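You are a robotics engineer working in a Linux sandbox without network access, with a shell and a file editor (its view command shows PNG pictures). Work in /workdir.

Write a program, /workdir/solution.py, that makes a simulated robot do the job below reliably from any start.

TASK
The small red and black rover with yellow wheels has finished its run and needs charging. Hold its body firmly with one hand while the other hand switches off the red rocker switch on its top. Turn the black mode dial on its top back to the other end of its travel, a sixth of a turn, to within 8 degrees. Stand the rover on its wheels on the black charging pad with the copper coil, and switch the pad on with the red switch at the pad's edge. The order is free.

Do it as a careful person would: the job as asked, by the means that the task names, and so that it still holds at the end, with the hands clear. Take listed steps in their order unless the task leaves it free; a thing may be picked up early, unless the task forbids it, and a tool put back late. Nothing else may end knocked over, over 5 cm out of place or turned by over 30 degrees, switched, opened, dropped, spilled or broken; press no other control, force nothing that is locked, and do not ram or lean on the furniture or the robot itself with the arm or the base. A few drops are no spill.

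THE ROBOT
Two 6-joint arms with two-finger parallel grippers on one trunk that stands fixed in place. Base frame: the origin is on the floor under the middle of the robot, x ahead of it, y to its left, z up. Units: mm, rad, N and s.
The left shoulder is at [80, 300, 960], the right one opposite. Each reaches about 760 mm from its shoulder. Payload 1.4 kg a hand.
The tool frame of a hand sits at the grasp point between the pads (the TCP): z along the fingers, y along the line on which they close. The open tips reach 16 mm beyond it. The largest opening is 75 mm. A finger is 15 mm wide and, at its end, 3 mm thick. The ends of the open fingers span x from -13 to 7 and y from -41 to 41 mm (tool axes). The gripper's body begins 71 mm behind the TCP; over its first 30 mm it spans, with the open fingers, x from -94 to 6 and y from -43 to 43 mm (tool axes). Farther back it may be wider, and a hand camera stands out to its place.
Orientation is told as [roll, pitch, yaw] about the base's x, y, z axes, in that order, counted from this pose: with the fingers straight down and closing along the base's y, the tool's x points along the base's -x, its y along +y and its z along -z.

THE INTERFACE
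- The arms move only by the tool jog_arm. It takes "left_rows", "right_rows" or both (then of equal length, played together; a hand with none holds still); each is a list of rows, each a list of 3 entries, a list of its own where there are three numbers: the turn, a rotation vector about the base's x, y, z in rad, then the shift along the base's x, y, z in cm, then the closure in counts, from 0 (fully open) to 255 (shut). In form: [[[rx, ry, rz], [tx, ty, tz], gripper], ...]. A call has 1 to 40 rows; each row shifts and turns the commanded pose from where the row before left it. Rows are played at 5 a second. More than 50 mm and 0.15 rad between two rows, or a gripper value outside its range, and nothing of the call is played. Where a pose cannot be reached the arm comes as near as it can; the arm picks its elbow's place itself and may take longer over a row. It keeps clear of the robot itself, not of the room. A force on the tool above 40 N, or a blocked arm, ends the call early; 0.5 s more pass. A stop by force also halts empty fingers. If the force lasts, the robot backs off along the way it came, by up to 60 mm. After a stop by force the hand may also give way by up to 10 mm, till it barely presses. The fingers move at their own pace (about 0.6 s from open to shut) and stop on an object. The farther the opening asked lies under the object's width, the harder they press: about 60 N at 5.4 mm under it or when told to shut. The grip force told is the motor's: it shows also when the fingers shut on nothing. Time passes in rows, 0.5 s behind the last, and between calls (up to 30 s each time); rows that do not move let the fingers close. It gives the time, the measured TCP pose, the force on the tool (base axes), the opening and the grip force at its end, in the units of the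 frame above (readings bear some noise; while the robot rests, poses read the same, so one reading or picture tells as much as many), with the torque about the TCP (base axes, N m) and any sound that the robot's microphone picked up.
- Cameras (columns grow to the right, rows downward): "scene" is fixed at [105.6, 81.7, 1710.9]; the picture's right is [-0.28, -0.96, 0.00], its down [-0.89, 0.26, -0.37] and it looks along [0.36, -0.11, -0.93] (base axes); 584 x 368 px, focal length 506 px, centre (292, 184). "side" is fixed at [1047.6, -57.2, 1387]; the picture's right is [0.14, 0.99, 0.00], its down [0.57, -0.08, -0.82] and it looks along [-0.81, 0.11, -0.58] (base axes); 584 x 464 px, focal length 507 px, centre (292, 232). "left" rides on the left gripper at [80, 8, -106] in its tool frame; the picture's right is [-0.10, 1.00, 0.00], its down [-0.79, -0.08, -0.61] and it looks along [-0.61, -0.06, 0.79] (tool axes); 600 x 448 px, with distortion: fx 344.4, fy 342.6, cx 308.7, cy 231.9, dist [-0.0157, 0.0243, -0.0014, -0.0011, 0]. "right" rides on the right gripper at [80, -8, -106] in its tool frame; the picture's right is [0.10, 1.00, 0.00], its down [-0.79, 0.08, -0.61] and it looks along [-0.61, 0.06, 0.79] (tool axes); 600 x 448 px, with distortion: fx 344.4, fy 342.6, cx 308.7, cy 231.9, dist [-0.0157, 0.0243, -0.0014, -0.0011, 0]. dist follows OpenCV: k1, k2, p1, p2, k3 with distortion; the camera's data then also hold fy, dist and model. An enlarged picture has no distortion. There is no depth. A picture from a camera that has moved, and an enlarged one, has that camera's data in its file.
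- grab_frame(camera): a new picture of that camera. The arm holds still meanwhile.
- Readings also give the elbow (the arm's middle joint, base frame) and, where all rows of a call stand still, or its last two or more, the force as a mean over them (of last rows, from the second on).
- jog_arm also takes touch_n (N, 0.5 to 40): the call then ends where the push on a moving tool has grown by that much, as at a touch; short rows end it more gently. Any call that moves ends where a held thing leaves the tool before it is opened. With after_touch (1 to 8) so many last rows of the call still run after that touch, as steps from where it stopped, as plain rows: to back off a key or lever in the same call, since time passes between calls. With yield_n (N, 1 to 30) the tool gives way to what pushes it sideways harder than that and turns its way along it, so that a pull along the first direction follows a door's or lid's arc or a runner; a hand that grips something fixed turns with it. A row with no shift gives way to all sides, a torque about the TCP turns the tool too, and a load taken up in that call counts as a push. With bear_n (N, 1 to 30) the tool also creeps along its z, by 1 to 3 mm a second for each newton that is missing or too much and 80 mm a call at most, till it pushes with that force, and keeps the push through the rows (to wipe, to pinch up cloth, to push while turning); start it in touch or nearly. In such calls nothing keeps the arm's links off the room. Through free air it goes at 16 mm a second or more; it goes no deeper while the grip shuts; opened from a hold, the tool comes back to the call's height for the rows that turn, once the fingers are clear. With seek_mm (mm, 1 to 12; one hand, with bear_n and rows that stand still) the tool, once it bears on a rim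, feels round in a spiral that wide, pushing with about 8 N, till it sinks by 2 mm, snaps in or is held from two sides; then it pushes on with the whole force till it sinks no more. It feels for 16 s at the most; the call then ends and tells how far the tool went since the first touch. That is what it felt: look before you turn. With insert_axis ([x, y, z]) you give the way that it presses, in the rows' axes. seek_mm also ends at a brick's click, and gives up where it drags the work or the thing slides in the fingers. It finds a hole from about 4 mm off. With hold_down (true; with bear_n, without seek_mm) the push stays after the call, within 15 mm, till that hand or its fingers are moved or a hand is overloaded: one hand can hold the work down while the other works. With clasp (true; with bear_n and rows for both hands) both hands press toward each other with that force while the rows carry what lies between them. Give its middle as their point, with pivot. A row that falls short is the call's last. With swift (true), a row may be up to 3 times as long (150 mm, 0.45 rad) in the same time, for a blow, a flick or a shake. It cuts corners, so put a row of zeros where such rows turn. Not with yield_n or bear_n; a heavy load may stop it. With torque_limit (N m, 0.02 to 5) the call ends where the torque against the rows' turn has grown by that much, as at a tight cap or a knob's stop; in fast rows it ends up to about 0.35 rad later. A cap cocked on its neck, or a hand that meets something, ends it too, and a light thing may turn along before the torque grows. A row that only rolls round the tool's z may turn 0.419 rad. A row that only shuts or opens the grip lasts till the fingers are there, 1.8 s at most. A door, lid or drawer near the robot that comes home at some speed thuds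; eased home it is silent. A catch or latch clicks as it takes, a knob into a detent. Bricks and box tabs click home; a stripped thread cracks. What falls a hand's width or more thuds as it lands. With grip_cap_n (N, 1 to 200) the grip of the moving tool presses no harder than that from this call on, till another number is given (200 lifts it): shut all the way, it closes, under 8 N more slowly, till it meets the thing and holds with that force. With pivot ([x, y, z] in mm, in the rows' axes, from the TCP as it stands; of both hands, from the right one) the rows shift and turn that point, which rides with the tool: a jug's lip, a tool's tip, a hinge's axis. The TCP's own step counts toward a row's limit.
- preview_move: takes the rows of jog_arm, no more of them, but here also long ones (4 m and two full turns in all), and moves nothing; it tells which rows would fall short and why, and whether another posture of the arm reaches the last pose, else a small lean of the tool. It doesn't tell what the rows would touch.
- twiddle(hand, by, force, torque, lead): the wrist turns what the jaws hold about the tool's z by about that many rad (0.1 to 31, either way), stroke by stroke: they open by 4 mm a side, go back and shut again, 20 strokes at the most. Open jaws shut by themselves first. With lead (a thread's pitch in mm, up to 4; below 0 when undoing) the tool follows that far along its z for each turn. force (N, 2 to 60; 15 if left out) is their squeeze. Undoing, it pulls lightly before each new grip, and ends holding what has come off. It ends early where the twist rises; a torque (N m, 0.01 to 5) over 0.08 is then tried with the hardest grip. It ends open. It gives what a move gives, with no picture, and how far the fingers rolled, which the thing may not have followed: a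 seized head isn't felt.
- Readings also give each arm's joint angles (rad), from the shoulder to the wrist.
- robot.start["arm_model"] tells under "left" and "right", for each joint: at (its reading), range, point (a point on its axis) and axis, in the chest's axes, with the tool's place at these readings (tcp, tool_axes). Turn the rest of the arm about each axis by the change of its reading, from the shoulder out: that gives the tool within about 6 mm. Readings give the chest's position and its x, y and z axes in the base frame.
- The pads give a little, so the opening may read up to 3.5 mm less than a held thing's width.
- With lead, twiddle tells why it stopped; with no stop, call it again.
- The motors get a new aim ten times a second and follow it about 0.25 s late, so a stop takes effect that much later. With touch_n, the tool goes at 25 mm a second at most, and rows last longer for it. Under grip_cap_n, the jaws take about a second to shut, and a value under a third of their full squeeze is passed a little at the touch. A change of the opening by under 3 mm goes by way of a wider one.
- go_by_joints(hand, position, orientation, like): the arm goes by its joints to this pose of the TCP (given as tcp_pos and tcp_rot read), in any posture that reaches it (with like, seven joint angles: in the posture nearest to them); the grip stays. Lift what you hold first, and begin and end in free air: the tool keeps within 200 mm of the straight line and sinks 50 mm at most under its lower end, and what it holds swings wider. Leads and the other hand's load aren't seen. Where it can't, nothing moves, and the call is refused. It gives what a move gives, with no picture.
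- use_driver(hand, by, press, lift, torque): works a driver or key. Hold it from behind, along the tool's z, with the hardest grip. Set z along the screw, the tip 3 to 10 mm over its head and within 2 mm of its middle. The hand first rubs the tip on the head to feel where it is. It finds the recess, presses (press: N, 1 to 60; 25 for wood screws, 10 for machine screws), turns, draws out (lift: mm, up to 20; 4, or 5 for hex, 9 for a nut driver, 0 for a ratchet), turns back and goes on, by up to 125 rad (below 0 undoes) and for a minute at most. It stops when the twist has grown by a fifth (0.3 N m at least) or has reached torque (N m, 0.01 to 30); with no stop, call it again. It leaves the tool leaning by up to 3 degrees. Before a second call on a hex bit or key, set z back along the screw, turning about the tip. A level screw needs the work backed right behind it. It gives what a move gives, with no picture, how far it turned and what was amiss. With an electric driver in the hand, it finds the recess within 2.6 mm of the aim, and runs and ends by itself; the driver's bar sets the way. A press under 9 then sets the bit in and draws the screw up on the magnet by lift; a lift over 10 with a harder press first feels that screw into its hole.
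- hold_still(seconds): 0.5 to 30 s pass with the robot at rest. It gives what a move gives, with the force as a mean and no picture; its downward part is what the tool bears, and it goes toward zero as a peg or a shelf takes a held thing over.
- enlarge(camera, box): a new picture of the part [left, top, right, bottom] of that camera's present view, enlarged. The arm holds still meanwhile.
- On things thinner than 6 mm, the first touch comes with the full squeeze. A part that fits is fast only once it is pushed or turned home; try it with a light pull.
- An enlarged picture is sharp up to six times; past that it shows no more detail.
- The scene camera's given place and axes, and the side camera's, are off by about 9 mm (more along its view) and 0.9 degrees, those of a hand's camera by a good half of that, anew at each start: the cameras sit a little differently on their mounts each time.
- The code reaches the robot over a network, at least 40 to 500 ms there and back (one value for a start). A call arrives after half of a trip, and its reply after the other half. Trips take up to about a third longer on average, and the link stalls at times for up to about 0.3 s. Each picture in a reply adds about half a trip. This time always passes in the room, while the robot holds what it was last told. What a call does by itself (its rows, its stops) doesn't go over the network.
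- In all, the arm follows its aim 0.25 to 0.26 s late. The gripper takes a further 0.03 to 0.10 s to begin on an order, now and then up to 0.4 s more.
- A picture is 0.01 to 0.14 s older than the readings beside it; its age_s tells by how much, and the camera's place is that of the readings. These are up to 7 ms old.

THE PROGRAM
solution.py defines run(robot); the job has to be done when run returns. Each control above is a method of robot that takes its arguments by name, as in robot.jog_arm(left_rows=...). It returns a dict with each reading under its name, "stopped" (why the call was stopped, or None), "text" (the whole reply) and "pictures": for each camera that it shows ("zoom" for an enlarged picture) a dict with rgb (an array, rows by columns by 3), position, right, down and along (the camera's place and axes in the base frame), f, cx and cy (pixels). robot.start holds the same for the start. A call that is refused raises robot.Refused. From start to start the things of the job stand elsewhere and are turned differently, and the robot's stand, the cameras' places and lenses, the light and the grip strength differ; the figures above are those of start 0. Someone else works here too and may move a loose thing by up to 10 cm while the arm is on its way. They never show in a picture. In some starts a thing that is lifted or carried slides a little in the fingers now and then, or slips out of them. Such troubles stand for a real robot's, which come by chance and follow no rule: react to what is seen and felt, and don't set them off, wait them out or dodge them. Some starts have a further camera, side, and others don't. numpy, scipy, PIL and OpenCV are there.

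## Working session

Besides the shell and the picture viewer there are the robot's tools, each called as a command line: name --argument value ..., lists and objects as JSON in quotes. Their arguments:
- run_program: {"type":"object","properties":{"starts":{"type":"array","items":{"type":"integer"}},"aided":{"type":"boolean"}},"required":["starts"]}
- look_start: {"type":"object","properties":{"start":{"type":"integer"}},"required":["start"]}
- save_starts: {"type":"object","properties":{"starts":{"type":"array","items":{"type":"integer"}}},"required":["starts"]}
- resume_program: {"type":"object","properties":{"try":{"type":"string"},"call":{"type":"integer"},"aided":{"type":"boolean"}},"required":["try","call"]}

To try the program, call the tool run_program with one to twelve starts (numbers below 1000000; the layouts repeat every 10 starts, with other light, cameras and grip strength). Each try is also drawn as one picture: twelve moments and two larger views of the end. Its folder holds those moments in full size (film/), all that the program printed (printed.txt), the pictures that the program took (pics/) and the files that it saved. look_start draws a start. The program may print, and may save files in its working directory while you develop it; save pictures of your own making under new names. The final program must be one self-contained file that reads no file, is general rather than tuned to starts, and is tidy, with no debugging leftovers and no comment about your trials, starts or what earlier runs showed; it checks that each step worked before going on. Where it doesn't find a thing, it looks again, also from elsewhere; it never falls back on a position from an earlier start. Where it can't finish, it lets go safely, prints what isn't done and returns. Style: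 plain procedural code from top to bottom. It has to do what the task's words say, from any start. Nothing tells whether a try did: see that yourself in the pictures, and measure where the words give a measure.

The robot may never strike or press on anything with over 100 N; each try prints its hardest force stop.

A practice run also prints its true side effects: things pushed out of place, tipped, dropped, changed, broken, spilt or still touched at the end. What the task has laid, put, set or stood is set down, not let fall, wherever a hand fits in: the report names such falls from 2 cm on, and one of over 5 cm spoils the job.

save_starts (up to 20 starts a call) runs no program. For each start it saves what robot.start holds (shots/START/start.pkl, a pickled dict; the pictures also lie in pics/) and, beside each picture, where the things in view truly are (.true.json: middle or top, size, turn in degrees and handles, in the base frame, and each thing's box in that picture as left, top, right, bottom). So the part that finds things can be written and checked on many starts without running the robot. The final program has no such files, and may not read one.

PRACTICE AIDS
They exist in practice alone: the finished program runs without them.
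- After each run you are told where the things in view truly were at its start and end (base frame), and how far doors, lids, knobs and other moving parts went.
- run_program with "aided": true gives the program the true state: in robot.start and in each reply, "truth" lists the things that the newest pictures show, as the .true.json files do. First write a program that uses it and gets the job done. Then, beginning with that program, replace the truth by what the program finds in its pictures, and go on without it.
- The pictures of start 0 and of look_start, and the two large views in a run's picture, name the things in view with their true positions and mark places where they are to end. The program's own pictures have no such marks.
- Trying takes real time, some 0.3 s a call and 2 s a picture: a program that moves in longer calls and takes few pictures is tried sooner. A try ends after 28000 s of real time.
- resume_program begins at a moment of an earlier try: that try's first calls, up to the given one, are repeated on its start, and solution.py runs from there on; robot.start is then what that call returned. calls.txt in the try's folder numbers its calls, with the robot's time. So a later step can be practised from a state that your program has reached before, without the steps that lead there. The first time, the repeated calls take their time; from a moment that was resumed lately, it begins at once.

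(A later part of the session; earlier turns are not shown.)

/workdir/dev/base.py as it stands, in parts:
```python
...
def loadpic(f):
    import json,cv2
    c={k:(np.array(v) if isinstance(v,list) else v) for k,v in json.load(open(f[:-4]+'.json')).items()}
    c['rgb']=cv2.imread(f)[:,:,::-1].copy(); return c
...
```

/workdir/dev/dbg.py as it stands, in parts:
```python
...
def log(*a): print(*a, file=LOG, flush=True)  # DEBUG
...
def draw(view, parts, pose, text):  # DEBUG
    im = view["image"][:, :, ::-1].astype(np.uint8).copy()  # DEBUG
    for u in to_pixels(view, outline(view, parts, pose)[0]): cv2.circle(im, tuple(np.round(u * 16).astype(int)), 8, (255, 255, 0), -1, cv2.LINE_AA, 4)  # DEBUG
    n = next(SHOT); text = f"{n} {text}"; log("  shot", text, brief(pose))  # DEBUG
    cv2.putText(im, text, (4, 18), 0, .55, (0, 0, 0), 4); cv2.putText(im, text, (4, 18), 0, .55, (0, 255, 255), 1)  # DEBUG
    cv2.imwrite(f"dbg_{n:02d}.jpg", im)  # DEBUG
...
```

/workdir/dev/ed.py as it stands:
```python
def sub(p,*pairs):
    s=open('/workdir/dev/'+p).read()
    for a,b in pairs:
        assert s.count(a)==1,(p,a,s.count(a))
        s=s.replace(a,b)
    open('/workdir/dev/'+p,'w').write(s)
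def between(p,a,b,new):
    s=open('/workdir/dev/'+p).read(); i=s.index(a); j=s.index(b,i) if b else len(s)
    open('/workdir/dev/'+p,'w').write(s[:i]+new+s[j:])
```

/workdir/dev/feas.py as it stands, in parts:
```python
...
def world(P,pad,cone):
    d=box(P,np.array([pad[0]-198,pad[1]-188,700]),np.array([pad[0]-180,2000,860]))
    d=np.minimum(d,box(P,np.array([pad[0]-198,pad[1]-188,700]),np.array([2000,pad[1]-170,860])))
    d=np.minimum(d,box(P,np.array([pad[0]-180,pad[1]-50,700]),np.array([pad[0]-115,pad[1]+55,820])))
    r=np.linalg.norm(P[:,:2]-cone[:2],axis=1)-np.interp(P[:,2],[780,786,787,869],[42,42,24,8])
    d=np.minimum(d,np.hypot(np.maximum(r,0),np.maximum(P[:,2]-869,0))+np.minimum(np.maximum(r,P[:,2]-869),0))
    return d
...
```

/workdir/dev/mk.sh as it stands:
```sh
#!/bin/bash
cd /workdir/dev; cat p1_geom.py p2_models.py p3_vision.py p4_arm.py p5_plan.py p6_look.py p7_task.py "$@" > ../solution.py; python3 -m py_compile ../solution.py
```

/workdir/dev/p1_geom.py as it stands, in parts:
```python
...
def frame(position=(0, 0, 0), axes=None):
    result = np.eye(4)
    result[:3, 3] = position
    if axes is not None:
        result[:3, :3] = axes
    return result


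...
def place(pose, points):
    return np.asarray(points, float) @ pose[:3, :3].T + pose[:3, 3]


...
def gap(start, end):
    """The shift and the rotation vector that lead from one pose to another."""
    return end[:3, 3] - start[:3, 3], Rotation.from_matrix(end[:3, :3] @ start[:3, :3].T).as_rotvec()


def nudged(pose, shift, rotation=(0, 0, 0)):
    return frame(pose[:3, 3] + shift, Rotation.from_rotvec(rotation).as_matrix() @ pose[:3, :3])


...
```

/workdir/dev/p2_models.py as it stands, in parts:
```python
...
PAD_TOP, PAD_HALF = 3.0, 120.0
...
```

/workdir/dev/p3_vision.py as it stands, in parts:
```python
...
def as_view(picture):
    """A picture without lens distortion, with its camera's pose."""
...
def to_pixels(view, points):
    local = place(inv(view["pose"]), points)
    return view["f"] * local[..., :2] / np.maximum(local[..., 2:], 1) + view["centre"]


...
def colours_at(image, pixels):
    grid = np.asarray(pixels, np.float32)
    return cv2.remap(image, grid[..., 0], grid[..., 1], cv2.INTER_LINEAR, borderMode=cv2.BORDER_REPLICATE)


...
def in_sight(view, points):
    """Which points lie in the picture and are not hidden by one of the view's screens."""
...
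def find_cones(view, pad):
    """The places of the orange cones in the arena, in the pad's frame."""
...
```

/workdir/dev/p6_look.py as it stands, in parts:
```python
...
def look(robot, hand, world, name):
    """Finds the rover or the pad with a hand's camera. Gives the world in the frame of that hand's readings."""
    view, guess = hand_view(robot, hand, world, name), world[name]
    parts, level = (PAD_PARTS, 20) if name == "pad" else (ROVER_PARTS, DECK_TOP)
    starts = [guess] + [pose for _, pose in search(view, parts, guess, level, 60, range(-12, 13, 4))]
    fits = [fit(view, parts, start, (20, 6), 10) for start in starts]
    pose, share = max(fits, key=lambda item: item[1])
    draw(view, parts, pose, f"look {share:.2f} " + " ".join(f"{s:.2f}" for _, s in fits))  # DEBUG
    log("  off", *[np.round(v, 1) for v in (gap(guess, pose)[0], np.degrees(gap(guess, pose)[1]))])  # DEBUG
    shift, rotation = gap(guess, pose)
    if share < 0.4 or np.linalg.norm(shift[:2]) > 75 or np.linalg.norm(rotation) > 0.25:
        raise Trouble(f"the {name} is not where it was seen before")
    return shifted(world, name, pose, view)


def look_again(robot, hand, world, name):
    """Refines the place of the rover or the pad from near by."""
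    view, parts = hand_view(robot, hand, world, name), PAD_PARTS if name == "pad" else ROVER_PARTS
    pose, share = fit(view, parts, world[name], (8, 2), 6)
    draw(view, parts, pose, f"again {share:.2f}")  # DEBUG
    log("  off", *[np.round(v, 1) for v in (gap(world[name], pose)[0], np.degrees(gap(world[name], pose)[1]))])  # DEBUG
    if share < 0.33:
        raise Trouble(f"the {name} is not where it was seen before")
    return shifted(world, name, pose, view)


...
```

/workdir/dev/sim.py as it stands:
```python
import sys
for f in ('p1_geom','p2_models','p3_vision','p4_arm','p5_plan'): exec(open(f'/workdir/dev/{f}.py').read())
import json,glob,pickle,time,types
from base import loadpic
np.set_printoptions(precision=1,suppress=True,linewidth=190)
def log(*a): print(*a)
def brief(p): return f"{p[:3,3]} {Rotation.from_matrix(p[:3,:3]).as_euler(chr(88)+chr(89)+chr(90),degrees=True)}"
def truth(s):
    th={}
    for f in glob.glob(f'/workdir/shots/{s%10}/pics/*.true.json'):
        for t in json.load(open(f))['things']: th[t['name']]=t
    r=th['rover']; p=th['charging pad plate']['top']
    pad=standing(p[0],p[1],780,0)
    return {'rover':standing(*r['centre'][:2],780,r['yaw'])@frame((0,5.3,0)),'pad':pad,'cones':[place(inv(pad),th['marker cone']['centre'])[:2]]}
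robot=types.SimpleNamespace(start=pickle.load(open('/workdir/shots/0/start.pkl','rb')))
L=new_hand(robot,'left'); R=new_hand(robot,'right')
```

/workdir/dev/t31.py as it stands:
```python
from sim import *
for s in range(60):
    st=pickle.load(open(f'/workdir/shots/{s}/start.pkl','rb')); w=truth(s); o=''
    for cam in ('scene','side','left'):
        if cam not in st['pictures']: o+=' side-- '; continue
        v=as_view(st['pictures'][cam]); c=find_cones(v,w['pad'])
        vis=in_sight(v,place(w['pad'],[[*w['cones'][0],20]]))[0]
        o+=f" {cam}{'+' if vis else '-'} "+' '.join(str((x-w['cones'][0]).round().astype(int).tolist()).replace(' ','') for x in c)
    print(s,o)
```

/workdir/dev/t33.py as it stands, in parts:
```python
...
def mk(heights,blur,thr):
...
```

```bash
cd /workdir; grep survey runs/021*/log.txt; cd dev; cat > t34.py <<'E'
exec(open('t33.py').read().split("views=[]")[0])
views=[]
for d in sorted(glob.glob('/workdir/runs/01[789]*')):
    s=int(d.split('start')[1]); w=truth(s)
    v=as_view(loadpic(sorted(glob.glob(d+'/pics/*_scene.png'))[1]))
    l=[x for x in open(d+'/log.txt') if x.startswith('survey')][1]
    import re
    n=[float(x) for x in re.findall(r'-?\d+\.\d*',l)]
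    w['pad']=frame(n[:3],Rotation.from_euler('xyz',n[3:6],degrees=True).as_matrix())
    views.append((s,v,w))
for args in [((4,15,30,75),16,.25),((4,15,30,75),28,.15),((14,),28,.15),((8,40),30,.13)]:
    f=mk(*args); print(args,[(s,[(x-w['cones'][0]).round().astype(int).tolist() for x in f(v,w['pad'])[0]]) for s,v,w in views])
E
python3 t34.py
```

```text
survey pad [ 511.1 -138.8  782.5] [0.  0.  0.5] rover [ 11.1 296.2   0.4] [-0.1  0.6 43.6] [array([-94., 538.])]
survey pad [ 511.1 -138.8  782.5] [0.  0.  0.5] rover [ 11.1 296.2   0.4] [-0.1  0.5 43.6] [array([-94., 538.])]
survey pad [ 511.5 -139.2  781.2] [0.  0.  0.5] rover [ 1.2 82.5  3.8] [-1.5  0.2  6.5] [array([-94., 542.])]
survey pad [ 511.4 -138.8  781.6] [0.  0.  0.6] rover [8.8 9.7 7.9] [0.5 0.4 2.4] [array([-94., 542.])]
survey pad [ 511.7 -138.9  781.1] [0.  0.  0.6] rover [8.4 9.8 8.5] [0.8 0.6 2.4] [array([-94., 542.])]
((4, 15, 30, 75), 16, 0.25) [(0, [[-32, -8]]), (4, [[-4, -16]]), (10, []), (11, [[-6, -10]]), (12, [[-15, -12]]), (14, [[-8, -8]]), (16, [[-17, -16]]), (13, [[-10, -10]]), (15, [[-10, -10]]), (17, [[-14, -14]]), (18, [[-8, -16]]), (19, [[-12, -8]]), (21, [[6, -14]]), (22, [])]
((4, 15, 30, 75), 28, 0.15) [(0, [[-32, -8]]), (4, [[0, -12]]), (10, []), (11, [[-6, -6]]), (12, [[-39, -12]]), (14, [[-4, -8]]), (16, [[-13, -12]]), (13, [[-6, -6]]), (15, [[-6, -6]]), (17, [[-14, -14]]), (18, [[-4, -12]]), (19, [[-8, -8]]), (21, [[6, -10]]), (22, [])]
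((14,), 28, 0.15) [(0, [[-32, -4]]), (4, [[0, -8]]), (10, []), (11, [[-2, -2]]), (12, [[-27, -8]]), (14, [[-4, -4]]), (16, [[-9, -8]]), (13, [[-2, -2]]), (15, [[-2, -2]]), (17, [[-6, -6]]), (18, [[-4, -4]]), (19, [[-4, 0]]), (21, [[2, -6]]), (22, [])]
((8, 40), 30, 0.13) [(0, [[-32, -8]]), (4, [[0, -12]]), (10, []), (11, [[-6, -2]]), (12, [[-39, -12]]), (14, [[-4, -8]]), (16, [[-13, -12]]), (13, [[-6, -2]]), (15, [[-6, -6]]), (17, [[-10, -10]]), (18, [[-4, -8]]), (19, [[-8, -4]]), (21, [[6, -10]]), (22, [])]
```

```bash
cd /workdir/dev; python3 - <<'E'
from ed import *
between('p3_vision.py','def find_cones',None,'''def find_cones(view, pad):
    """The places of the orange cones in the arena, in the pad's frame."""
    cell = 4.0
    xs, ys = np.meshgrid(np.arange(-170, 450, cell), np.arange(PAD_HALF + 30, 900, cell))
    points = place(pad, np.dstack([xs, ys, np.full(xs.shape, 12)]))
    red, green, blue = np.moveaxis(colours_at(view["image"], to_pixels(view, points)) + 12, -1, 0)
    orange = (red > 1.45 * green) & (green > 1.3 * blue) & in_sight(view, points.reshape(-1, 3)).reshape(xs.shape)
    density = cv2.GaussianBlur(orange.astype(np.float32), (0, 0), 28 / cell)
    peaks = (density > 0.15) & (density == cv2.dilate(density, np.ones((31, 31), np.uint8)))
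    return list(np.c_[xs[peaks], ys[peaks]])


''')
E
./mk.sh dbg.py; python3 t31.py | awk '{print}' | grep -c .
```

```text
60
```

run_program --starts '[22,24,25,26,27,28,29,30]'

```text
start 22: the program ran to its end; ended at 246 s after 144 calls; force stops 0; side effects: none; picture: runs/022_start22/film.png
truly, at the start (base frame, mm): rover middle [515.0, 190.0, 807.0], turned 12.0 degrees; rover power switch middle [490.0, 149.0, 836.0], turned to 12.0 degrees (shut -12.0, open 12.0); rover mode dial middle [505.0, 234.0, 844.0], turned to 60.0 degrees (shut 0.0, open 60.0); charging pad plate top [580.0, -100.0, 783.0], turned 0.0 degrees; charging pad power switch middle [430.0, -81.0, 812.0], turned to -12.0 degrees (shut -12.0, open 12.0); marker cone middle [449.0, 450.0, 824.0], turned 51.0 degrees; rover right wheel middle [455.0, 146.0, 812.0], turned to 0.0 degrees (shut 0.0, open 360.0); rover go button middle [549.0, 151.0, 838.0], slid to -0.0 (shut 0.0, open 3.0); rover left wheel middle [588.0, 175.0, 812.0], turned to 0.0 degrees (shut 0.0, open 360.0)
truly, at the end (base frame, mm): rover middle [570.0, -97.0, 810.0], turned 4.0 degrees; rover power switch middle [540.0, -135.0, 839.0], turned to -12.0 degrees (shut -12.0, open 12.0); rover mode dial middle [567.0, -52.0, 847.0], turned to 0.0 degrees (shut 0.0, open 60.0); charging pad plate top [580.0, -100.0, 783.0], turned 0.0 degrees; charging pad power switch middle [430.0, -79.0, 812.0], turned to 12.0 degrees (shut -12.0, open 12.0); marker cone middle [449.0, 450.0, 824.0], turned 51.0 degrees
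truly, parts that move: rover power switch turns from -12 (shut) to 12 (open) degrees: 12 at the start, -12 to 12 on the way, -12 at the end; rover mode dial turns from 0 (shut) to 60 (open) degrees: 60 at the start, -0 to 60 on the way, 0 at the end; charging pad power switch turns from -12 (shut) to 12 (open) degrees: -12 at the start, -12 to 12 on the way, 12 at the end; rover right wheel turns from 0 (shut) to 360 (open) degrees: 0 at the start, -0.2 to 94.1 on the way, 92.6 at the end; rover go button slides from 0 (shut) to 3 (open) mm: -0 at the start, -0 to -0 on the way, -0 at the end; rover left wheel turns from 0 (shut) to 360 (open) degrees: 0 at the start, 0 to 290.3 on the way, 290.3 at the end
The rover is off, its dial is back, and it is charging.

start 24: the program ran to its end; ended at 317 s after 144 calls; force stops 0; side effects: none; picture: runs/022_start24/film.png
truly, at the start (base frame, mm): rover middle [507.0, 74.0, 807.0], turned -20.0 degrees; rover power switch middle [464.0, 53.0, 836.0], turned to 12.0 degrees (shut -12.0, open 12.0); rover mode dial middle [523.0, 116.0, 844.0], turned to 60.0 degrees (shut 0.0, open 60.0); charging pad plate top [580.0, -150.0, 783.0], turned 0.0 degrees; charging pad power switch middle [430.0, -131.0, 812.0], turned to -12.0 degrees (shut -12.0, open 12.0); marker cone middle [510.0, 400.0, 824.0], turned 51.0 degrees; rover right wheel middle [433.0, 69.0, 812.0], turned to 0.0 degrees (shut 0.0, open 360.0); rover go button middle [515.0, 23.0, 838.0], slid to -0.0 (shut 0.0, open 3.0); rover left wheel middle [560.0, 22.0, 812.0], turned to 0.0 degrees (shut 0.0, open 360.0)
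truly, at the end (base frame, mm): rover middle [573.0, -149.0, 810.0], turned 4.0 degrees; rover power switch middle [543.0, -187.0, 839.0], turned to -12.0 degrees (shut -12.0, open 12.0); rover mode dial middle [570.0, -104.0, 847.0], turned to 0.0 degrees (shut 0.0, open 60.0); charging pad plate top [580.0, -150.0, 783.0], turned 0.0 degrees; charging pad power switch middle [430.0, -129.0, 812.0], turned to 12.0 degrees (shut -12.0, open 12.0); marker cone middle [510.0, 400.0, 824.0], turned 51.0 degrees; rover right wheel middle [508.0, -184.0, 815.0], turned to 108.1 degrees (shut 0.0, open 360.0)
truly, parts that move: rover power switch turns from -12 (shut) to 12 (open) degrees: 12 at the start, -12 to 12 on the way, -12 at the end; rover mode dial turns from 0 (shut) to 60 (open) degrees: 60 at the start, -0 to 60 on the way, 0 at the end; charging pad power switch turns from -12 (shut) to 12 (open) degrees: -12 at the start, -12 to 12 on the way, 12 at the end; rover right wheel turns from 0 (shut) to 360 (open) degrees: 0 at the start, 0 to 109.2 on the way, 108.1 at the end; rover go button slides from 0 (shut) to 3 (open) mm: -0 at the start, -0 to -0 on the way, -0 at the end; rover left wheel turns from 0 (shut) to 360 (open) degrees: 0 at the start, -2.8 to 261.9 on the way, 261.7 at the end
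The rover is off, its dial is back, and it is charging.

start 25: the program ran to its end; ended at 201 s after 113 calls; force stops 0; side effects: none; picture: runs/022_start25/film.png
truly, at the start (base frame, mm): rover middle [603.0, 171.0, 807.0], turned 38.0 degrees; rover power switch middle [598.0, 124.0, 836.0], turned to 12.0 degrees (shut -12.0, open 12.0); rover mode dial middle [575.0, 207.0, 844.0], turned to 60.0 degrees (shut 0.0, open 60.0); charging pad plate top [530.0, -100.0, 783.0], turned 0.0 degrees; charging pad power switch middle [380.0, -81.0, 812.0], turned to -12.0 degrees (shut -12.0, open 12.0); marker cone middle [510.0, 488.0, 824.0], turned 51.0 degrees; rover right wheel middle [568.0, 106.0, 812.0], turned to 0.0 degrees (shut 0.0, open 360.0); rover go button middle [650.0, 151.0, 838.0], slid to -0.0 (shut 0.0, open 3.0); rover left wheel middle [675.0, 189.0, 812.0], turned to 0.0 degrees (shut 0.0, open 360.0)
truly, at the end (base frame, mm): rover middle [524.0, -89.0, 810.0], turned 2.0 degrees; rover power switch middle [492.0, -125.0, 839.0], turned to -12.0 degrees (shut -12.0, open 12.0); rover mode dial middle [523.0, -44.0, 847.0], turned to 0.0 degrees (shut 0.0, open 60.0); charging pad plate top [530.0, -100.0, 783.0], turned 0.0 degrees; charging pad power switch middle [380.0, -79.0, 812.0], turned to 12.0 degrees (shut -12.0, open 12.0); marker cone middle [510.0, 488.0, 824.0], turned 51.0 degrees
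truly, parts that move: rover power switch turns from -12 (shut) to 12 (open) degrees: 12 at the start, -12 to 12 on the way, -12 at the end; rover mode dial turns from 0 (shut) to 60 (open) degrees: 60 at the start, -0 to 60 on the way, 0 at the end; charging pad power switch turns from -12 (shut) to 12 (open) degrees: -12 at the start, -12 to 12 on the way, 12 at the end; rover right wheel turns from 0 (shut) to 360 (open) degrees: 0 at the start, -0.4 to 101.7 on the way, 100.4 at the end; rover go button slides from 0 (shut) to 3 (open) mm: -0 at the start, -0 to -0 on the way, -0 at the end; rover left wheel turns from 0 (shut) to 360 (open) degrees: 0 at the start, -0.4 to 234.4 on the way, 232.8 at the end
The rover is off, its dial is back, and it is charging.

start 26: the program ran to its end; ended at 277 s after 152 calls; force stops 0; side effects: none; picture: runs/022_start26/film.png
truly, at the start (base frame, mm): rover middle [686.0, 111.0, 807.0], turned -6.0 degrees; rover power switch middle [649.0, 80.0, 836.0], turned to 12.0 degrees (shut -12.0, open 12.0); rover mode dial middle [691.0, 156.0, 844.0], turned to 60.0 degrees (shut 0.0, open 60.0); charging pad plate top [530.0, -150.0, 783.0], turned 0.0 degrees; charging pad power switch middle [380.0, -131.0, 812.0], turned to -12.0 degrees (shut -12.0, open 12.0); marker cone middle [645.0, 400.0, 824.0], turned 51.0 degrees; rover right wheel middle [615.0, 89.0, 812.0], turned to 0.0 degrees (shut 0.0, open 360.0); rover go button middle [706.0, 63.0, 838.0], slid to -0.0 (shut 0.0, open 3.0); rover left wheel middle [750.0, 74.0, 812.0], turned to 0.0 degrees (shut 0.0, open 360.0)
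truly, at the end (base frame, mm): rover middle [529.0, -145.0, 810.0], turned 3.0 degrees; rover power switch middle [498.0, -182.0, 839.0], turned to -12.0 degrees (shut -12.0, open 12.0); rover mode dial middle [526.0, -99.0, 847.0], turned to 0.0 degrees (shut 0.0, open 60.0); charging pad plate top [530.0, -150.0, 783.0], turned 0.0 degrees; charging pad power switch middle [380.0, -129.0, 812.0], turned to 12.0 degrees (shut -12.0, open 12.0); marker cone middle [645.0, 400.0, 824.0], turned 51.0 degrees; rover right wheel middle [463.0, -178.0, 815.0], turned to 99.7 degrees (shut 0.0, open 360.0)
truly, parts that move: rover power switch turns from -12 (shut) to 12 (open) degrees: 12 at the start, -12 to 12 on the way, -12 at the end; rover mode dial turns from 0 (shut) to 60 (open) degrees: 60 at the start, -0 to 60 on the way, 0 at the end; charging pad power switch turns from -12 (shut) to 12 (open) degrees: -12 at the start, -12 to 12 on the way, 12 at the end; rover right wheel turns from 0 (shut) to 360 (open) degrees: 0 at the start, -1.6 to 100.7 on the way, 99.7 at the end; rover go button slides from 0 (shut) to 3 (open) mm: -0 at the start, -0 to -0 on the way, -0 at the end; rover left wheel turns from 0 (shut) to 360 (open) degrees: 0 at the start, 0 to 315.1 on the way, 315.1 at the end
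The rover is off, its dial is back, and it is charging.

start 27: the program ran to its end; ended at 250 s after 121 calls; force stops 0; side effects: none; picture: runs/022_start27/film.png
truly, at the start (base frame, mm): rover middle [542.0, 221.0, 807.0], turned -18.0 degrees; rover power switch middle [500.0, 198.0, 836.0], turned to 12.0 degrees (shut -12.0, open 12.0); rover mode dial middle [556.0, 264.0, 844.0], turned to 60.0 degrees (shut 0.0, open 60.0); charging pad plate top [530.0, -150.0, 783.0], turned 0.0 degrees; charging pad power switch middle [380.0, -131.0, 812.0], turned to -12.0 degrees (shut -12.0, open 12.0); rover right wheel middle [468.0, 213.0, 812.0], turned to 0.0 degrees (shut 0.0, open 360.0); rover go button middle [552.0, 171.0, 838.0], slid to -0.0 (shut 0.0, open 3.0); marker cone middle [510.0, 462.0, 824.0], turned 51.0 degrees; rover left wheel middle [598.0, 172.0, 812.0], turned to 0.0 degrees (shut 0.0, open 360.0)
truly, at the end (base frame, mm): rover middle [523.0, -145.0, 810.0], turned 6.0 degrees; rover power switch middle [494.0, -183.0, 839.0], turned to -12.0 degrees (shut -12.0, open 12.0); rover mode dial middle [518.0, -100.0, 847.0], turned to 0.0 degrees (shut 0.0, open 60.0); charging pad plate top [530.0, -150.0, 783.0], turned 0.0 degrees; charging pad power switch middle [380.0, -129.0, 812.0], turned to 12.0 degrees (shut -12.0, open 12.0); marker cone middle [510.0, 462.0, 824.0], turned 51.0 degrees; rover right wheel middle [459.0, -181.0, 815.0], turned to 110.7 degrees (shut 0.0, open 360.0)
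truly, parts that move: rover power switch turns from -12 (shut) to 12 (open) degrees: 12 at the start, -12 to 12 on the way, -12 at the end; rover mode dial turns from 0 (shut) to 60 (open) degrees: 60 at the start, -0 to 60 on the way, 0 at the end; charging pad power switch turns from -12 (shut) to 12 (open) degrees: -12 at the start, -12 to 12 on the way, 12 at the end; rover right wheel turns from 0 (shut) to 360 (open) degrees: 0 at the start, 0 to 112.9 on the way, 110.7 at the end; rover go button slides from 0 (shut) to 3 (open) mm: -0 at the start, -0 to -0 on the way, -0 at the end; rover left wheel turns from 0 (shut) to 360 (open) degrees: 0 at the start, 0 to 337.6 on the way, 329.6 at the end
A step failed: the rover may have been moved.
The rover is off, its dial is back, and it is charging.

start 28: the program ran to its end; ended at 253 s after 113 calls; force stops 0; side effects: none; picture: runs/022_start28/film.png
truly, at the start (base frame, mm): rover middle [538.0, 49.0, 807.0], turned -2.0 degrees; rover power switch middle [504.0, 16.0, 836.0], turned to 12.0 degrees (shut -12.0, open 12.0); rover mode dial middle [539.0, 95.0, 844.0], turned to 60.0 degrees (shut 0.0, open 60.0); charging pad plate top [580.0, -150.0, 783.0], turned 0.0 degrees; charging pad power switch middle [430.0, -131.0, 812.0], turned to -12.0 degrees (shut -12.0, open 12.0); marker cone middle [486.0, 400.0, 824.0], turned 51.0 degrees; rover right wheel middle [469.0, 22.0, 812.0], turned to 0.0 degrees (shut 0.0, open 360.0); rover go button middle [562.0, 4.0, 838.0], slid to -0.0 (shut 0.0, open 3.0); rover left wheel middle [605.0, 18.0, 812.0], turned to 0.0 degrees (shut 0.0, open 360.0)
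truly, at the end (base frame, mm): rover middle [579.0, -148.0, 810.0], turned 3.0 degrees; rover power switch middle [548.0, -185.0, 839.0], turned to -12.0 degrees (shut -12.0, open 12.0); rover mode dial middle [577.0, -103.0, 847.0], turned to 0.0 degrees (shut 0.0, open 60.0); charging pad plate top [580.0, -150.0, 783.0], turned 0.0 degrees; charging pad power switch middle [430.0, -129.0, 812.0], turned to 12.0 degrees (shut -12.0, open 12.0); marker cone middle [486.0, 400.0, 824.0], turned 51.0 degrees
truly, parts that move: rover power switch turns from -12 (shut) to 12 (open) degrees: 12 at the start, -12 to 12 on the way, -12 at the end; rover mode dial turns from 0 (shut) to 60 (open) degrees: 60 at the start, -0 to 60 on the way, 0 at the end; charging pad power switch turns from -12 (shut) to 12 (open) degrees: -12 at the start, -12 to 12 on the way, 12 at the end; rover right wheel turns from 0 (shut) to 360 (open) degrees: 0 at the start, 0 to 34.8 on the way, 33.5 at the end; rover go button slides from 0 (shut) to 3 (open) mm: -0 at the start, -0 to -0 on the way, -0 at the end; rover left wheel turns from 0 (shut) to 360 (open) degrees: 0 at the start, 0 to 257.7 on the way, 257.7 at the end
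The rover is off, its dial is back, and it is charging.

start 29: the program ran to its end; ended at 208 s after 112 calls; force stops 0; side effects: none; picture: runs/022_start29/film.png
truly, at the start (base frame, mm): rover middle [545.0, 142.0, 807.0], turned 44.0 degrees; rover power switch middle [545.0, 94.0, 836.0], turned to 12.0 degrees (shut -12.0, open 12.0); rover mode dial middle [514.0, 174.0, 844.0], turned to 60.0 degrees (shut 0.0, open 60.0); charging pad plate top [530.0, -150.0, 783.0], turned 0.0 degrees; charging pad power switch middle [380.0, -131.0, 812.0], turned to -12.0 degrees (shut -12.0, open 12.0); marker cone middle [448.0, 400.0, 824.0], turned 51.0 degrees; rover left wheel middle [615.0, 167.0, 812.0], turned to 0.0 degrees (shut 0.0, open 360.0); rover go button middle [594.0, 127.0, 838.0], slid to -0.0 (shut 0.0, open 3.0); rover right wheel middle [517.0, 73.0, 812.0], turned to 0.0 degrees (shut 0.0, open 360.0)
truly, at the end (base frame, mm): rover middle [537.0, -144.0, 810.0], turned 3.0 degrees; rover power switch middle [506.0, -180.0, 839.0], turned to -12.0 degrees (shut -12.0, open 12.0); rover mode dial middle [534.0, -98.0, 847.0], turned to 0.0 degrees (shut 0.0, open 60.0); charging pad plate top [530.0, -150.0, 783.0], turned 0.0 degrees; charging pad power switch middle [380.0, -129.0, 812.0], turned to 12.0 degrees (shut -12.0, open 12.0); marker cone middle [448.0, 400.0, 824.0], turned 51.0 degrees; rover right wheel middle [471.0, -177.0, 815.0], turned to 43.6 degrees (shut 0.0, open 360.0)
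truly, parts that move: rover power switch turns from -12 (shut) to 12 (open) degrees: 12 at the start, -12 to 12 on the way, -12 at the end; rover mode dial turns from 0 (shut) to 60 (open) degrees: 60 at the start, -0 to 60 on the way, 0 at the end; charging pad power switch turns from -12 (shut) to 12 (open) degrees: -12 at the start, -12 to 12 on the way, 12 at the end; rover left wheel turns from 0 (shut) to 360 (open) degrees: 0 at the start, 0 to 429.4 on the way, 429.4 at the end; rover go button slides from 0 (shut) to 3 (open) mm: -0 at the start, -0 to -0 on the way, -0 at the end; rover right wheel turns from 0 (shut) to 360 (open) degrees: 0 at the start, 0 to 44.9 on the way, 43.6 at the end
The rover is off, its dial is back, and it is charging.

start 30: the program ran to its end; ended at 220 s after 122 calls; force stops 0; side effects: none; picture: runs/022_start30/film.png
truly, at the start (base frame, mm): rover middle [476.0, 116.0, 807.0], turned 30.0 degrees; rover power switch middle [465.0, 70.0, 836.0], turned to 12.0 degrees (shut -12.0, open 12.0); rover mode dial middle [453.0, 155.0, 844.0], turned to 60.0 degrees (shut 0.0, open 60.0); charging pad plate top [530.0, -100.0, 783.0], turned 0.0 degrees; charging pad power switch middle [380.0, -81.0, 812.0], turned to -12.0 degrees (shut -12.0, open 12.0); marker cone middle [392.0, 450.0, 824.0], turned 51.0 degrees; rover left wheel middle [550.0, 124.0, 812.0], turned to 0.0 degrees (shut 0.0, open 360.0); rover go button middle [520.0, 90.0, 838.0], slid to -0.0 (shut 0.0, open 3.0); rover right wheel middle [432.0, 56.0, 812.0], turned to 0.0 degrees (shut 0.0, open 360.0)
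truly, at the end (base frame, mm): rover middle [530.0, -89.0, 810.0], turned 2.0 degrees; rover power switch middle [498.0, -125.0, 839.0], turned to -12.0 degrees (shut -12.0, open 12.0); rover mode dial middle [528.0, -43.0, 847.0], turned to 0.0 degrees (shut 0.0, open 60.0); charging pad plate top [530.0, -100.0, 783.0], turned 0.0 degrees; charging pad power switch middle [380.0, -79.0, 812.0], turned to 12.0 degrees (shut -12.0, open 12.0); marker cone middle [392.0, 450.0, 824.0], turned 51.0 degrees
truly, parts that move: rover power switch turns from -12 (shut) to 12 (open) degrees: 12 at the start, -12 to 12 on the way, -12 at the end; rover mode dial turns from 0 (shut) to 60 (open) degrees: 60 at the start, -0 to 60 on the way, 0 at the end; charging pad power switch turns from -12 (shut) to 12 (open) degrees: -12 at the start, -12 to 12 on the way, 12 at the end; rover left wheel turns from 0 (shut) to 360 (open) degrees: 0 at the start, 0 to 256.5 on the way, 256.5 at the end; rover go button slides from 0 (shut) to 3 (open) mm: -0 at the start, -0 to -0 on the way, -0 at the end; rover right wheel turns from 0 (shut) to 360 (open) degrees: 0 at the start, 0 to 93.1 on the way, 92.1 at the end
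The rover is off, its dial is back, and it is charging.
```

```bash
cd /workdir; dev/lg.sh runs/022*
```

```text
== runs/022_start22
#0f.93 #1f.99 
 S rover -66 295 0 0 0 12 swing(0 0 0 0 0 0) #4l.74[-22 0 -1] plan(left 71 -35 38 0 -25 0 -45 290 -15 sc 33) #5a.59[5 -4 4] F20 
 S rover -48 288 -1 -1 0 -14 #9l.76[-21 -1 -3] plan(left -84 -34 38 -11 -20 4 -5 76 4 sc 19) #10a.60[3 -2 -3] 
 S rover -14 70 2 -2 0 4 #14l.62[-13 -8 -2] #15a.53[7 -5 2] #18l.85[-14 3 2] #19a.64[1 -5 1] press2(-1 -1 -3) #21a.57[-1 1 0] lamp(71 50) #22a.58[4 0 -2] dial(-25 148) #23a.59[1 -1 -1] dial(-25 136) #25a.59[-2 -1 0] dial(30 167) 
 S rover -11 9 7 1 0 4 #28l.85[-15 8 2] #29a.79[3 -5 -1] press2(2 1 -2) #31a.79[-1 2 0] lamp(223 56) 
 S rover -11 9 7 1 0 4 
== runs/022_start24
#0f.90 #1f.97 
 S rover -71 229 -1 -1 0 -20 #4l.83[-11 22 2] plan(left 75 -34 38 -11 -25 5 -70 240 0 sc 21) #5a.62[6 2 5] 
 S rover -71 239 -1 0 0 1 #9l.76[-11 22 2] plan(right -82 -35 39 0 -15 0 -5 76 4 sc 21) #10l.72[-4 24 8] plan(right -80 -35 39 0 -20 0 -5 76 4 sc 19) #11a.64[0 2 1] 
 S rover -12 71 3 -2 0 5 #15l.61[-1 23 5] #16a.56[4 -1 3] #19l.86[0 22 5] swing(0 0 0 0 0 0) #20a.73[2 -3 1] press2(-2 -1 -2) #22a.62[0 1 0] lamp(94 59) #23a.67[2 1 -3] dial(-29 151) #25a.65[0 -1 1] dial(31 167) 
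 S rover -8 8 7 0 0 4 #28l.87[0 26 6] #29a.86[-1 0 -1] press2(0 0 -2) #31a.85[1 -1 0] lamp(255 94) 
 S rover -8 8 8 1 0 4 
== runs/022_start25
#0f.98 #1f.00 
 S rover 70 275 0 0 0 38 #4l.75[-13 10 7] plan(left -84 -34 38 -11 -20 4 -5 76 4 sc 19) #5a.66[5 -4 9] 
 S rover -11 73 4 -2 0 4 #9l.65[-1 -2 -6] #10a.46[2 -10 -1] #13l.84[-14 12 9] swing(0 0 -1 0 0 0) #14a.73[4 -2 0] press2(-2 -1 -3) #16a.68[0 2 1] lamp(70 52) #17a.65[-2 2 -4] dial(-30 165) #19a.59[0 -2 1] dial(28 161) 
 S rover -8 15 4 0 2 2 #22l.83[-20 -6 11] swing(0 0 0 0 0 0) #23a.82[2 1 0] press2(0 0 -3) #25a.82[0 0 0] lamp(251 75) 
 S rover -9 15 4 0 2 2 
== runs/022_start26
#0f.98 #1f.99 
 S rover 157 267 0 0 0 -6 #4l.73[-7 -16 -10] plan(left -81 -34 38 -11 -25 5 -45 190 0 sc 31) swing(0 0 1 0 0 0) #5a.56[1 -3 1] unsettled(0 0 -4 0 0 0) 
 S rover -51 190 3 0 0 0 #9l.76[-10 -14 -10] plan(right -82 -35 39 0 -15 0 -5 76 4 sc 27) #10l.69[-3 16 0] plan(right -82 -35 39 0 -15 0 -5 76 4 sc 27) #11a.65[-6 -1 2] 
 S rover -9 78 5 -2 0 5 #15l.77[-8 -12 -8] #16a.55[0 -4 -2] #19l.89[2 5 -5] #20a.77[-4 -3 -1] press2(0 0 -5) #22a.72[0 -1 1] lamp(63 42) #23a.73[2 6 -3] dial(-30 160) unsettled(-2 0 4 0 0 0) #25a.74[1 -3 1] dial(30 164) 
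 S rover -2 9 3 -1 0 3 #28l.85[-5 9 0] #29a.83[-4 -3 -6] press2(0 1 -3) #31a.85[0 -2 0] lamp(249 73) 
 S rover -2 9 3 0 0 3 
== runs/022_start27
#0f.91 #1f.00 
 S rover 14 377 0 0 0 -18 #4l.79[-16 -28 -8] 
 !! TROUBLE the rover may have been moved
 S rover 14 377 0 0 0 -18 #7l.81[-16 -28 -8] plan(left -84 -34 38 -11 -20 4 -5 76 4 sc 19) #8a.60[7 1 0] 
 S rover -9 69 4 -2 0 5 #12l.71[-14 -18 2] #13a.37[7 -4 -3] unsettled(0 -5 1 0 -1 0) #16l.87[-13 -15 -5] #17a.76[-2 -1 0] press2(-2 -1 -4) #19a.71[0 1 1] lamp(87 62) #20a.76[4 -1 -1] dial(-30 160) #22a.70[1 -5 1] dial(31 166) 
 S rover -10 12 9 1 0 7 #25l.81[-10 -11 -5] #26a.79[2 -3 1] press2(1 2 -3) #28a.80[-1 1 0] lamp(255 87) 
 S rover -10 12 9 2 0 7 
== runs/022_start28
#0f.93 #1f.97 
 S rover -42 204 1 -1 0 -1 #4l.70[-20 -1 6] plan(right -80 -35 39 0 -20 0 -5 76 4 sc 20) #5l.70[-9 2 15] plan(right -80 -35 39 0 -20 0 -5 76 4 sc 20) #6a.59[0 1 4] 
 S rover -10 78 4 -3 0 7 swing(0 0 -1 0 0 0) #10l.63[-18 3 11] #11a.56[2 -1 1] #14l.83[-10 -6 10] #15a.72[3 2 -2] press2(0 1 -2) #17a.65[0 3 1] lamp(83 42) #18a.59[-2 4 0] dial(-29 124) #20a.69[0 -1 -1] dial(30 143) 
 S rover -2 6 6 -1 1 3 #23l.88[-12 -11 16] swing(2 1 0 0 0 0) #24a.84[-1 3 0] press2(-2 1 -3) swing(0 0 1 0 0 0) #26a.84[-1 2 0] lamp(240 65) 
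 S rover -2 5 6 -1 1 3 
== runs/022_start29
#0f.90 #1f.99 
 S rover 12 296 1 0 0 44 #4l.77[5 -23 -5] plan(left -84 -34 38 -11 -20 4 -5 76 4 sc 19) #5a.71[-1 0 -2] F18 
 S rover -3 78 2 -2 1 7 #9l.75[4 -20 3] #10a.48[4 -4 -2] #13l.82[17 -9 -1] #14a.73[0 -4 -2] press2(0 -1 -2) #16a.65[-1 1 1] lamp(61 45) swing(1 0 1 0 0 0) #17a.64[0 7 -2] dial(-31 167) swing(1 0 2 0 0 0) #19a.70[3 -4 0] dial(29 165) 
 S rover 6 9 -3 -2 2 3 #22l.83[13 -14 1] swing(1 0 0 0 0 0) #23a.82[-3 -2 -1] press2(0 1 -3) #25a.79[0 0 0] lamp(255 77) 
 S rover 6 9 -2 -2 2 3 
== runs/022_start30
#0f.93 #1f.00 
 S rover -56 218 3 -1 0 30 #6l.74[11 10 18] plan(right -82 -35 39 0 -15 0 -5 76 4 sc 27) #7l.78[3 9 18] plan(right -80 -35 39 0 -20 0 -5 76 4 sc 20) swing(-1 0 0 0 0 0) #8a.66[0 1 0] 
 S rover -7 71 4 -2 1 6 #12l.68[9 -2 16] #13a.48[4 -6 0] #16l.80[4 15 13] #17a.71[1 -3 0] press2(0 -1 -2) #19a.67[0 2 1] lamp(52 35) #20a.67[3 -2 -1] dial(-30 145) #22a.64[1 -3 0] dial(30 131) 
 S rover -2 16 3 -1 1 2 #25l.80[4 11 16] #26a.80[3 -3 0] press2(3 3 -3) #28a.79[-1 2 0] lamp(215 55) 
 S rover -2 16 2 0 1 2 
```

View /workdir/runs/022_start26/film.png

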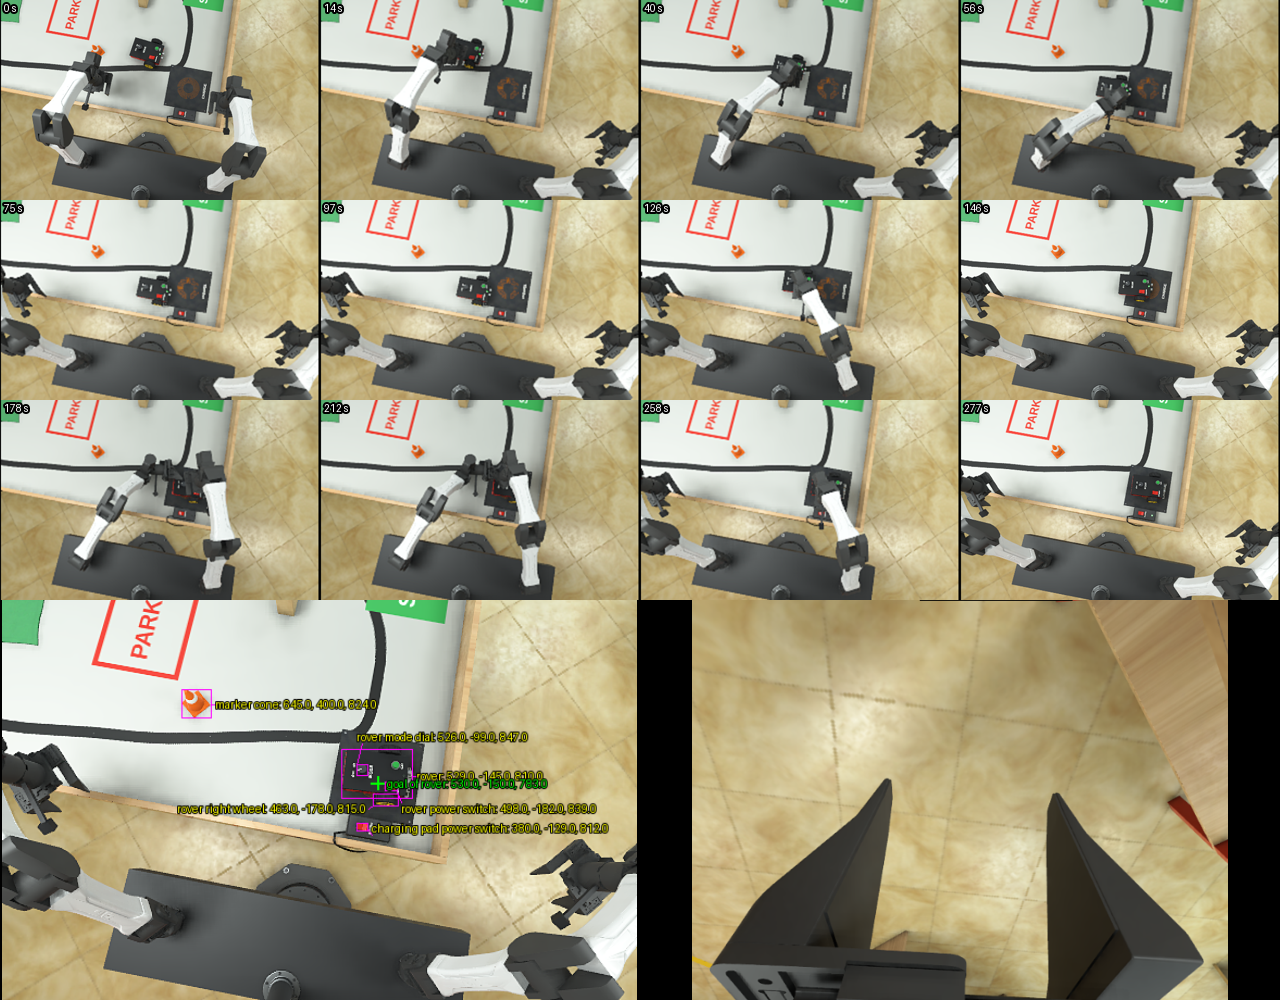

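```bash
cd /workdir; python3 dev/mont.py /tmp/m.png 3 runs/022_start27/dbg_12.jpg runs/022_start27/dbg_13.jpg runs/022_start27/dbg_14.jpg runs/022_start25/dbg_09.jpg runs/022_start25/dbg_10.jpg runs/022_start25/dbg_11.jpg; cat dev/mont.py
```

```text
import sys,cv2,numpy as np
out,cols,files=sys.argv[1],int(sys.argv[2]),sys.argv[3:]
W=1500//cols; H=int(W*.76)
M=np.zeros((H*((len(files)+cols-1)//cols),W*cols,3),np.uint8)
for k,f in enumerate(files):
    i=cv2.imread(f); s=min(W/i.shape[1],H/i.shape[0]); i=cv2.resize(i,None,fx=s,fy=s,interpolation=cv2.INTER_AREA)[:H,:W]
    M[k//cols*H:k//cols*H+i.shape[0],k%cols*W:k%cols*W+i.shape[1]]=i
cv2.imwrite(out,M)
```

View /tmp/m.png

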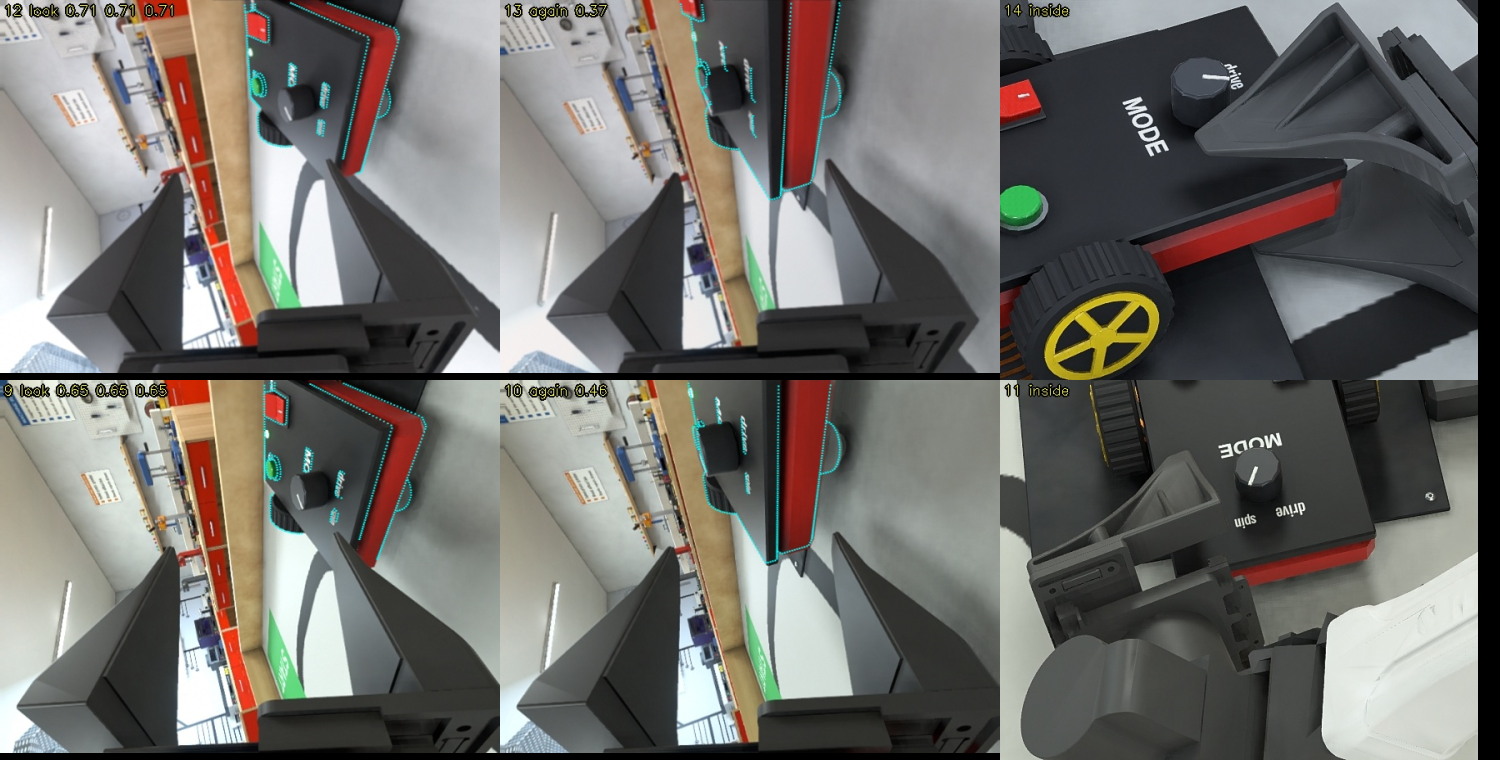

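```bash
cd /workdir/dev; python3 - <<'E'
from ed import *
sub('p6_look.py',('''    draw(view, parts, pose, f"again {share:.2f}")  # DEBUG
''','''    draw(view, parts, pose, f"again {share:.2f}")  # DEBUG
    keep("again", view, name, world[name], pose, share)  # DEBUG
'''),('''    log("  off", *[np.round(v, 1) for v in (gap(guess, pose)[0], np.degrees(gap(guess, pose)[1]))])  # DEBUG
''','''    log("  off", *[np.round(v, 1) for v in (gap(guess, pose)[0], np.degrees(gap(guess, pose)[1]))])  # DEBUG
    keep("look", view, name, guess, pose, share)  # DEBUG
'''))
open('dbg.py','a').write('''
def keep(kind, view, name, guess, pose, share):  # DEBUG
    import pickle  # DEBUG
    pickle.dump((kind, dict(view, image=view["image"].astype(np.uint8)), name, guess, pose, share), open("views.pkl", "ab"))  # DEBUG
''')
E
cat > force1.py <<'E'

_survey, _count = survey, itertools.count()
def survey(robot, hands, world):
    _survey(robot, hands, world)
    n = next(_count)
    seed = int(abs(robot.start["pictures"]["scene"]["position"][0]) * 1000) + n
    rng = np.random.default_rng(seed)
    if n == 0:
        a = rng.uniform(0, 2 * np.pi); d = rng.uniform(40, 100)
        world["rover"] = nudged(world["rover"], (d * np.cos(a), d * np.sin(a), 0), (0, 0, rng.uniform(-.3, .3)))
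        log("TROUBLE forced move", round(d), round(np.degrees(a)))
_choose, _count2 = choose_lead, itertools.count()
def choose_lead(robot, hands, world):
    hand, grip, route, local = _choose(robot, hands, world)
    if next(_count2) == 0:
        rng = np.random.default_rng(int(abs(robot.start["pictures"]["scene"]["position"][1]) * 1000))
        a = rng.uniform(0, 2 * np.pi); d = rng.uniform(20, 80)
        local = dict(local, rover=nudged(local["rover"], (d * np.cos(a), d * np.sin(a), 0)))
        log("TROUBLE forced late move", round(d), round(np.degrees(a)))
    return hand, grip, route, local
E
./mk.sh dbg.py force1.py
```

```text
(no output)
```

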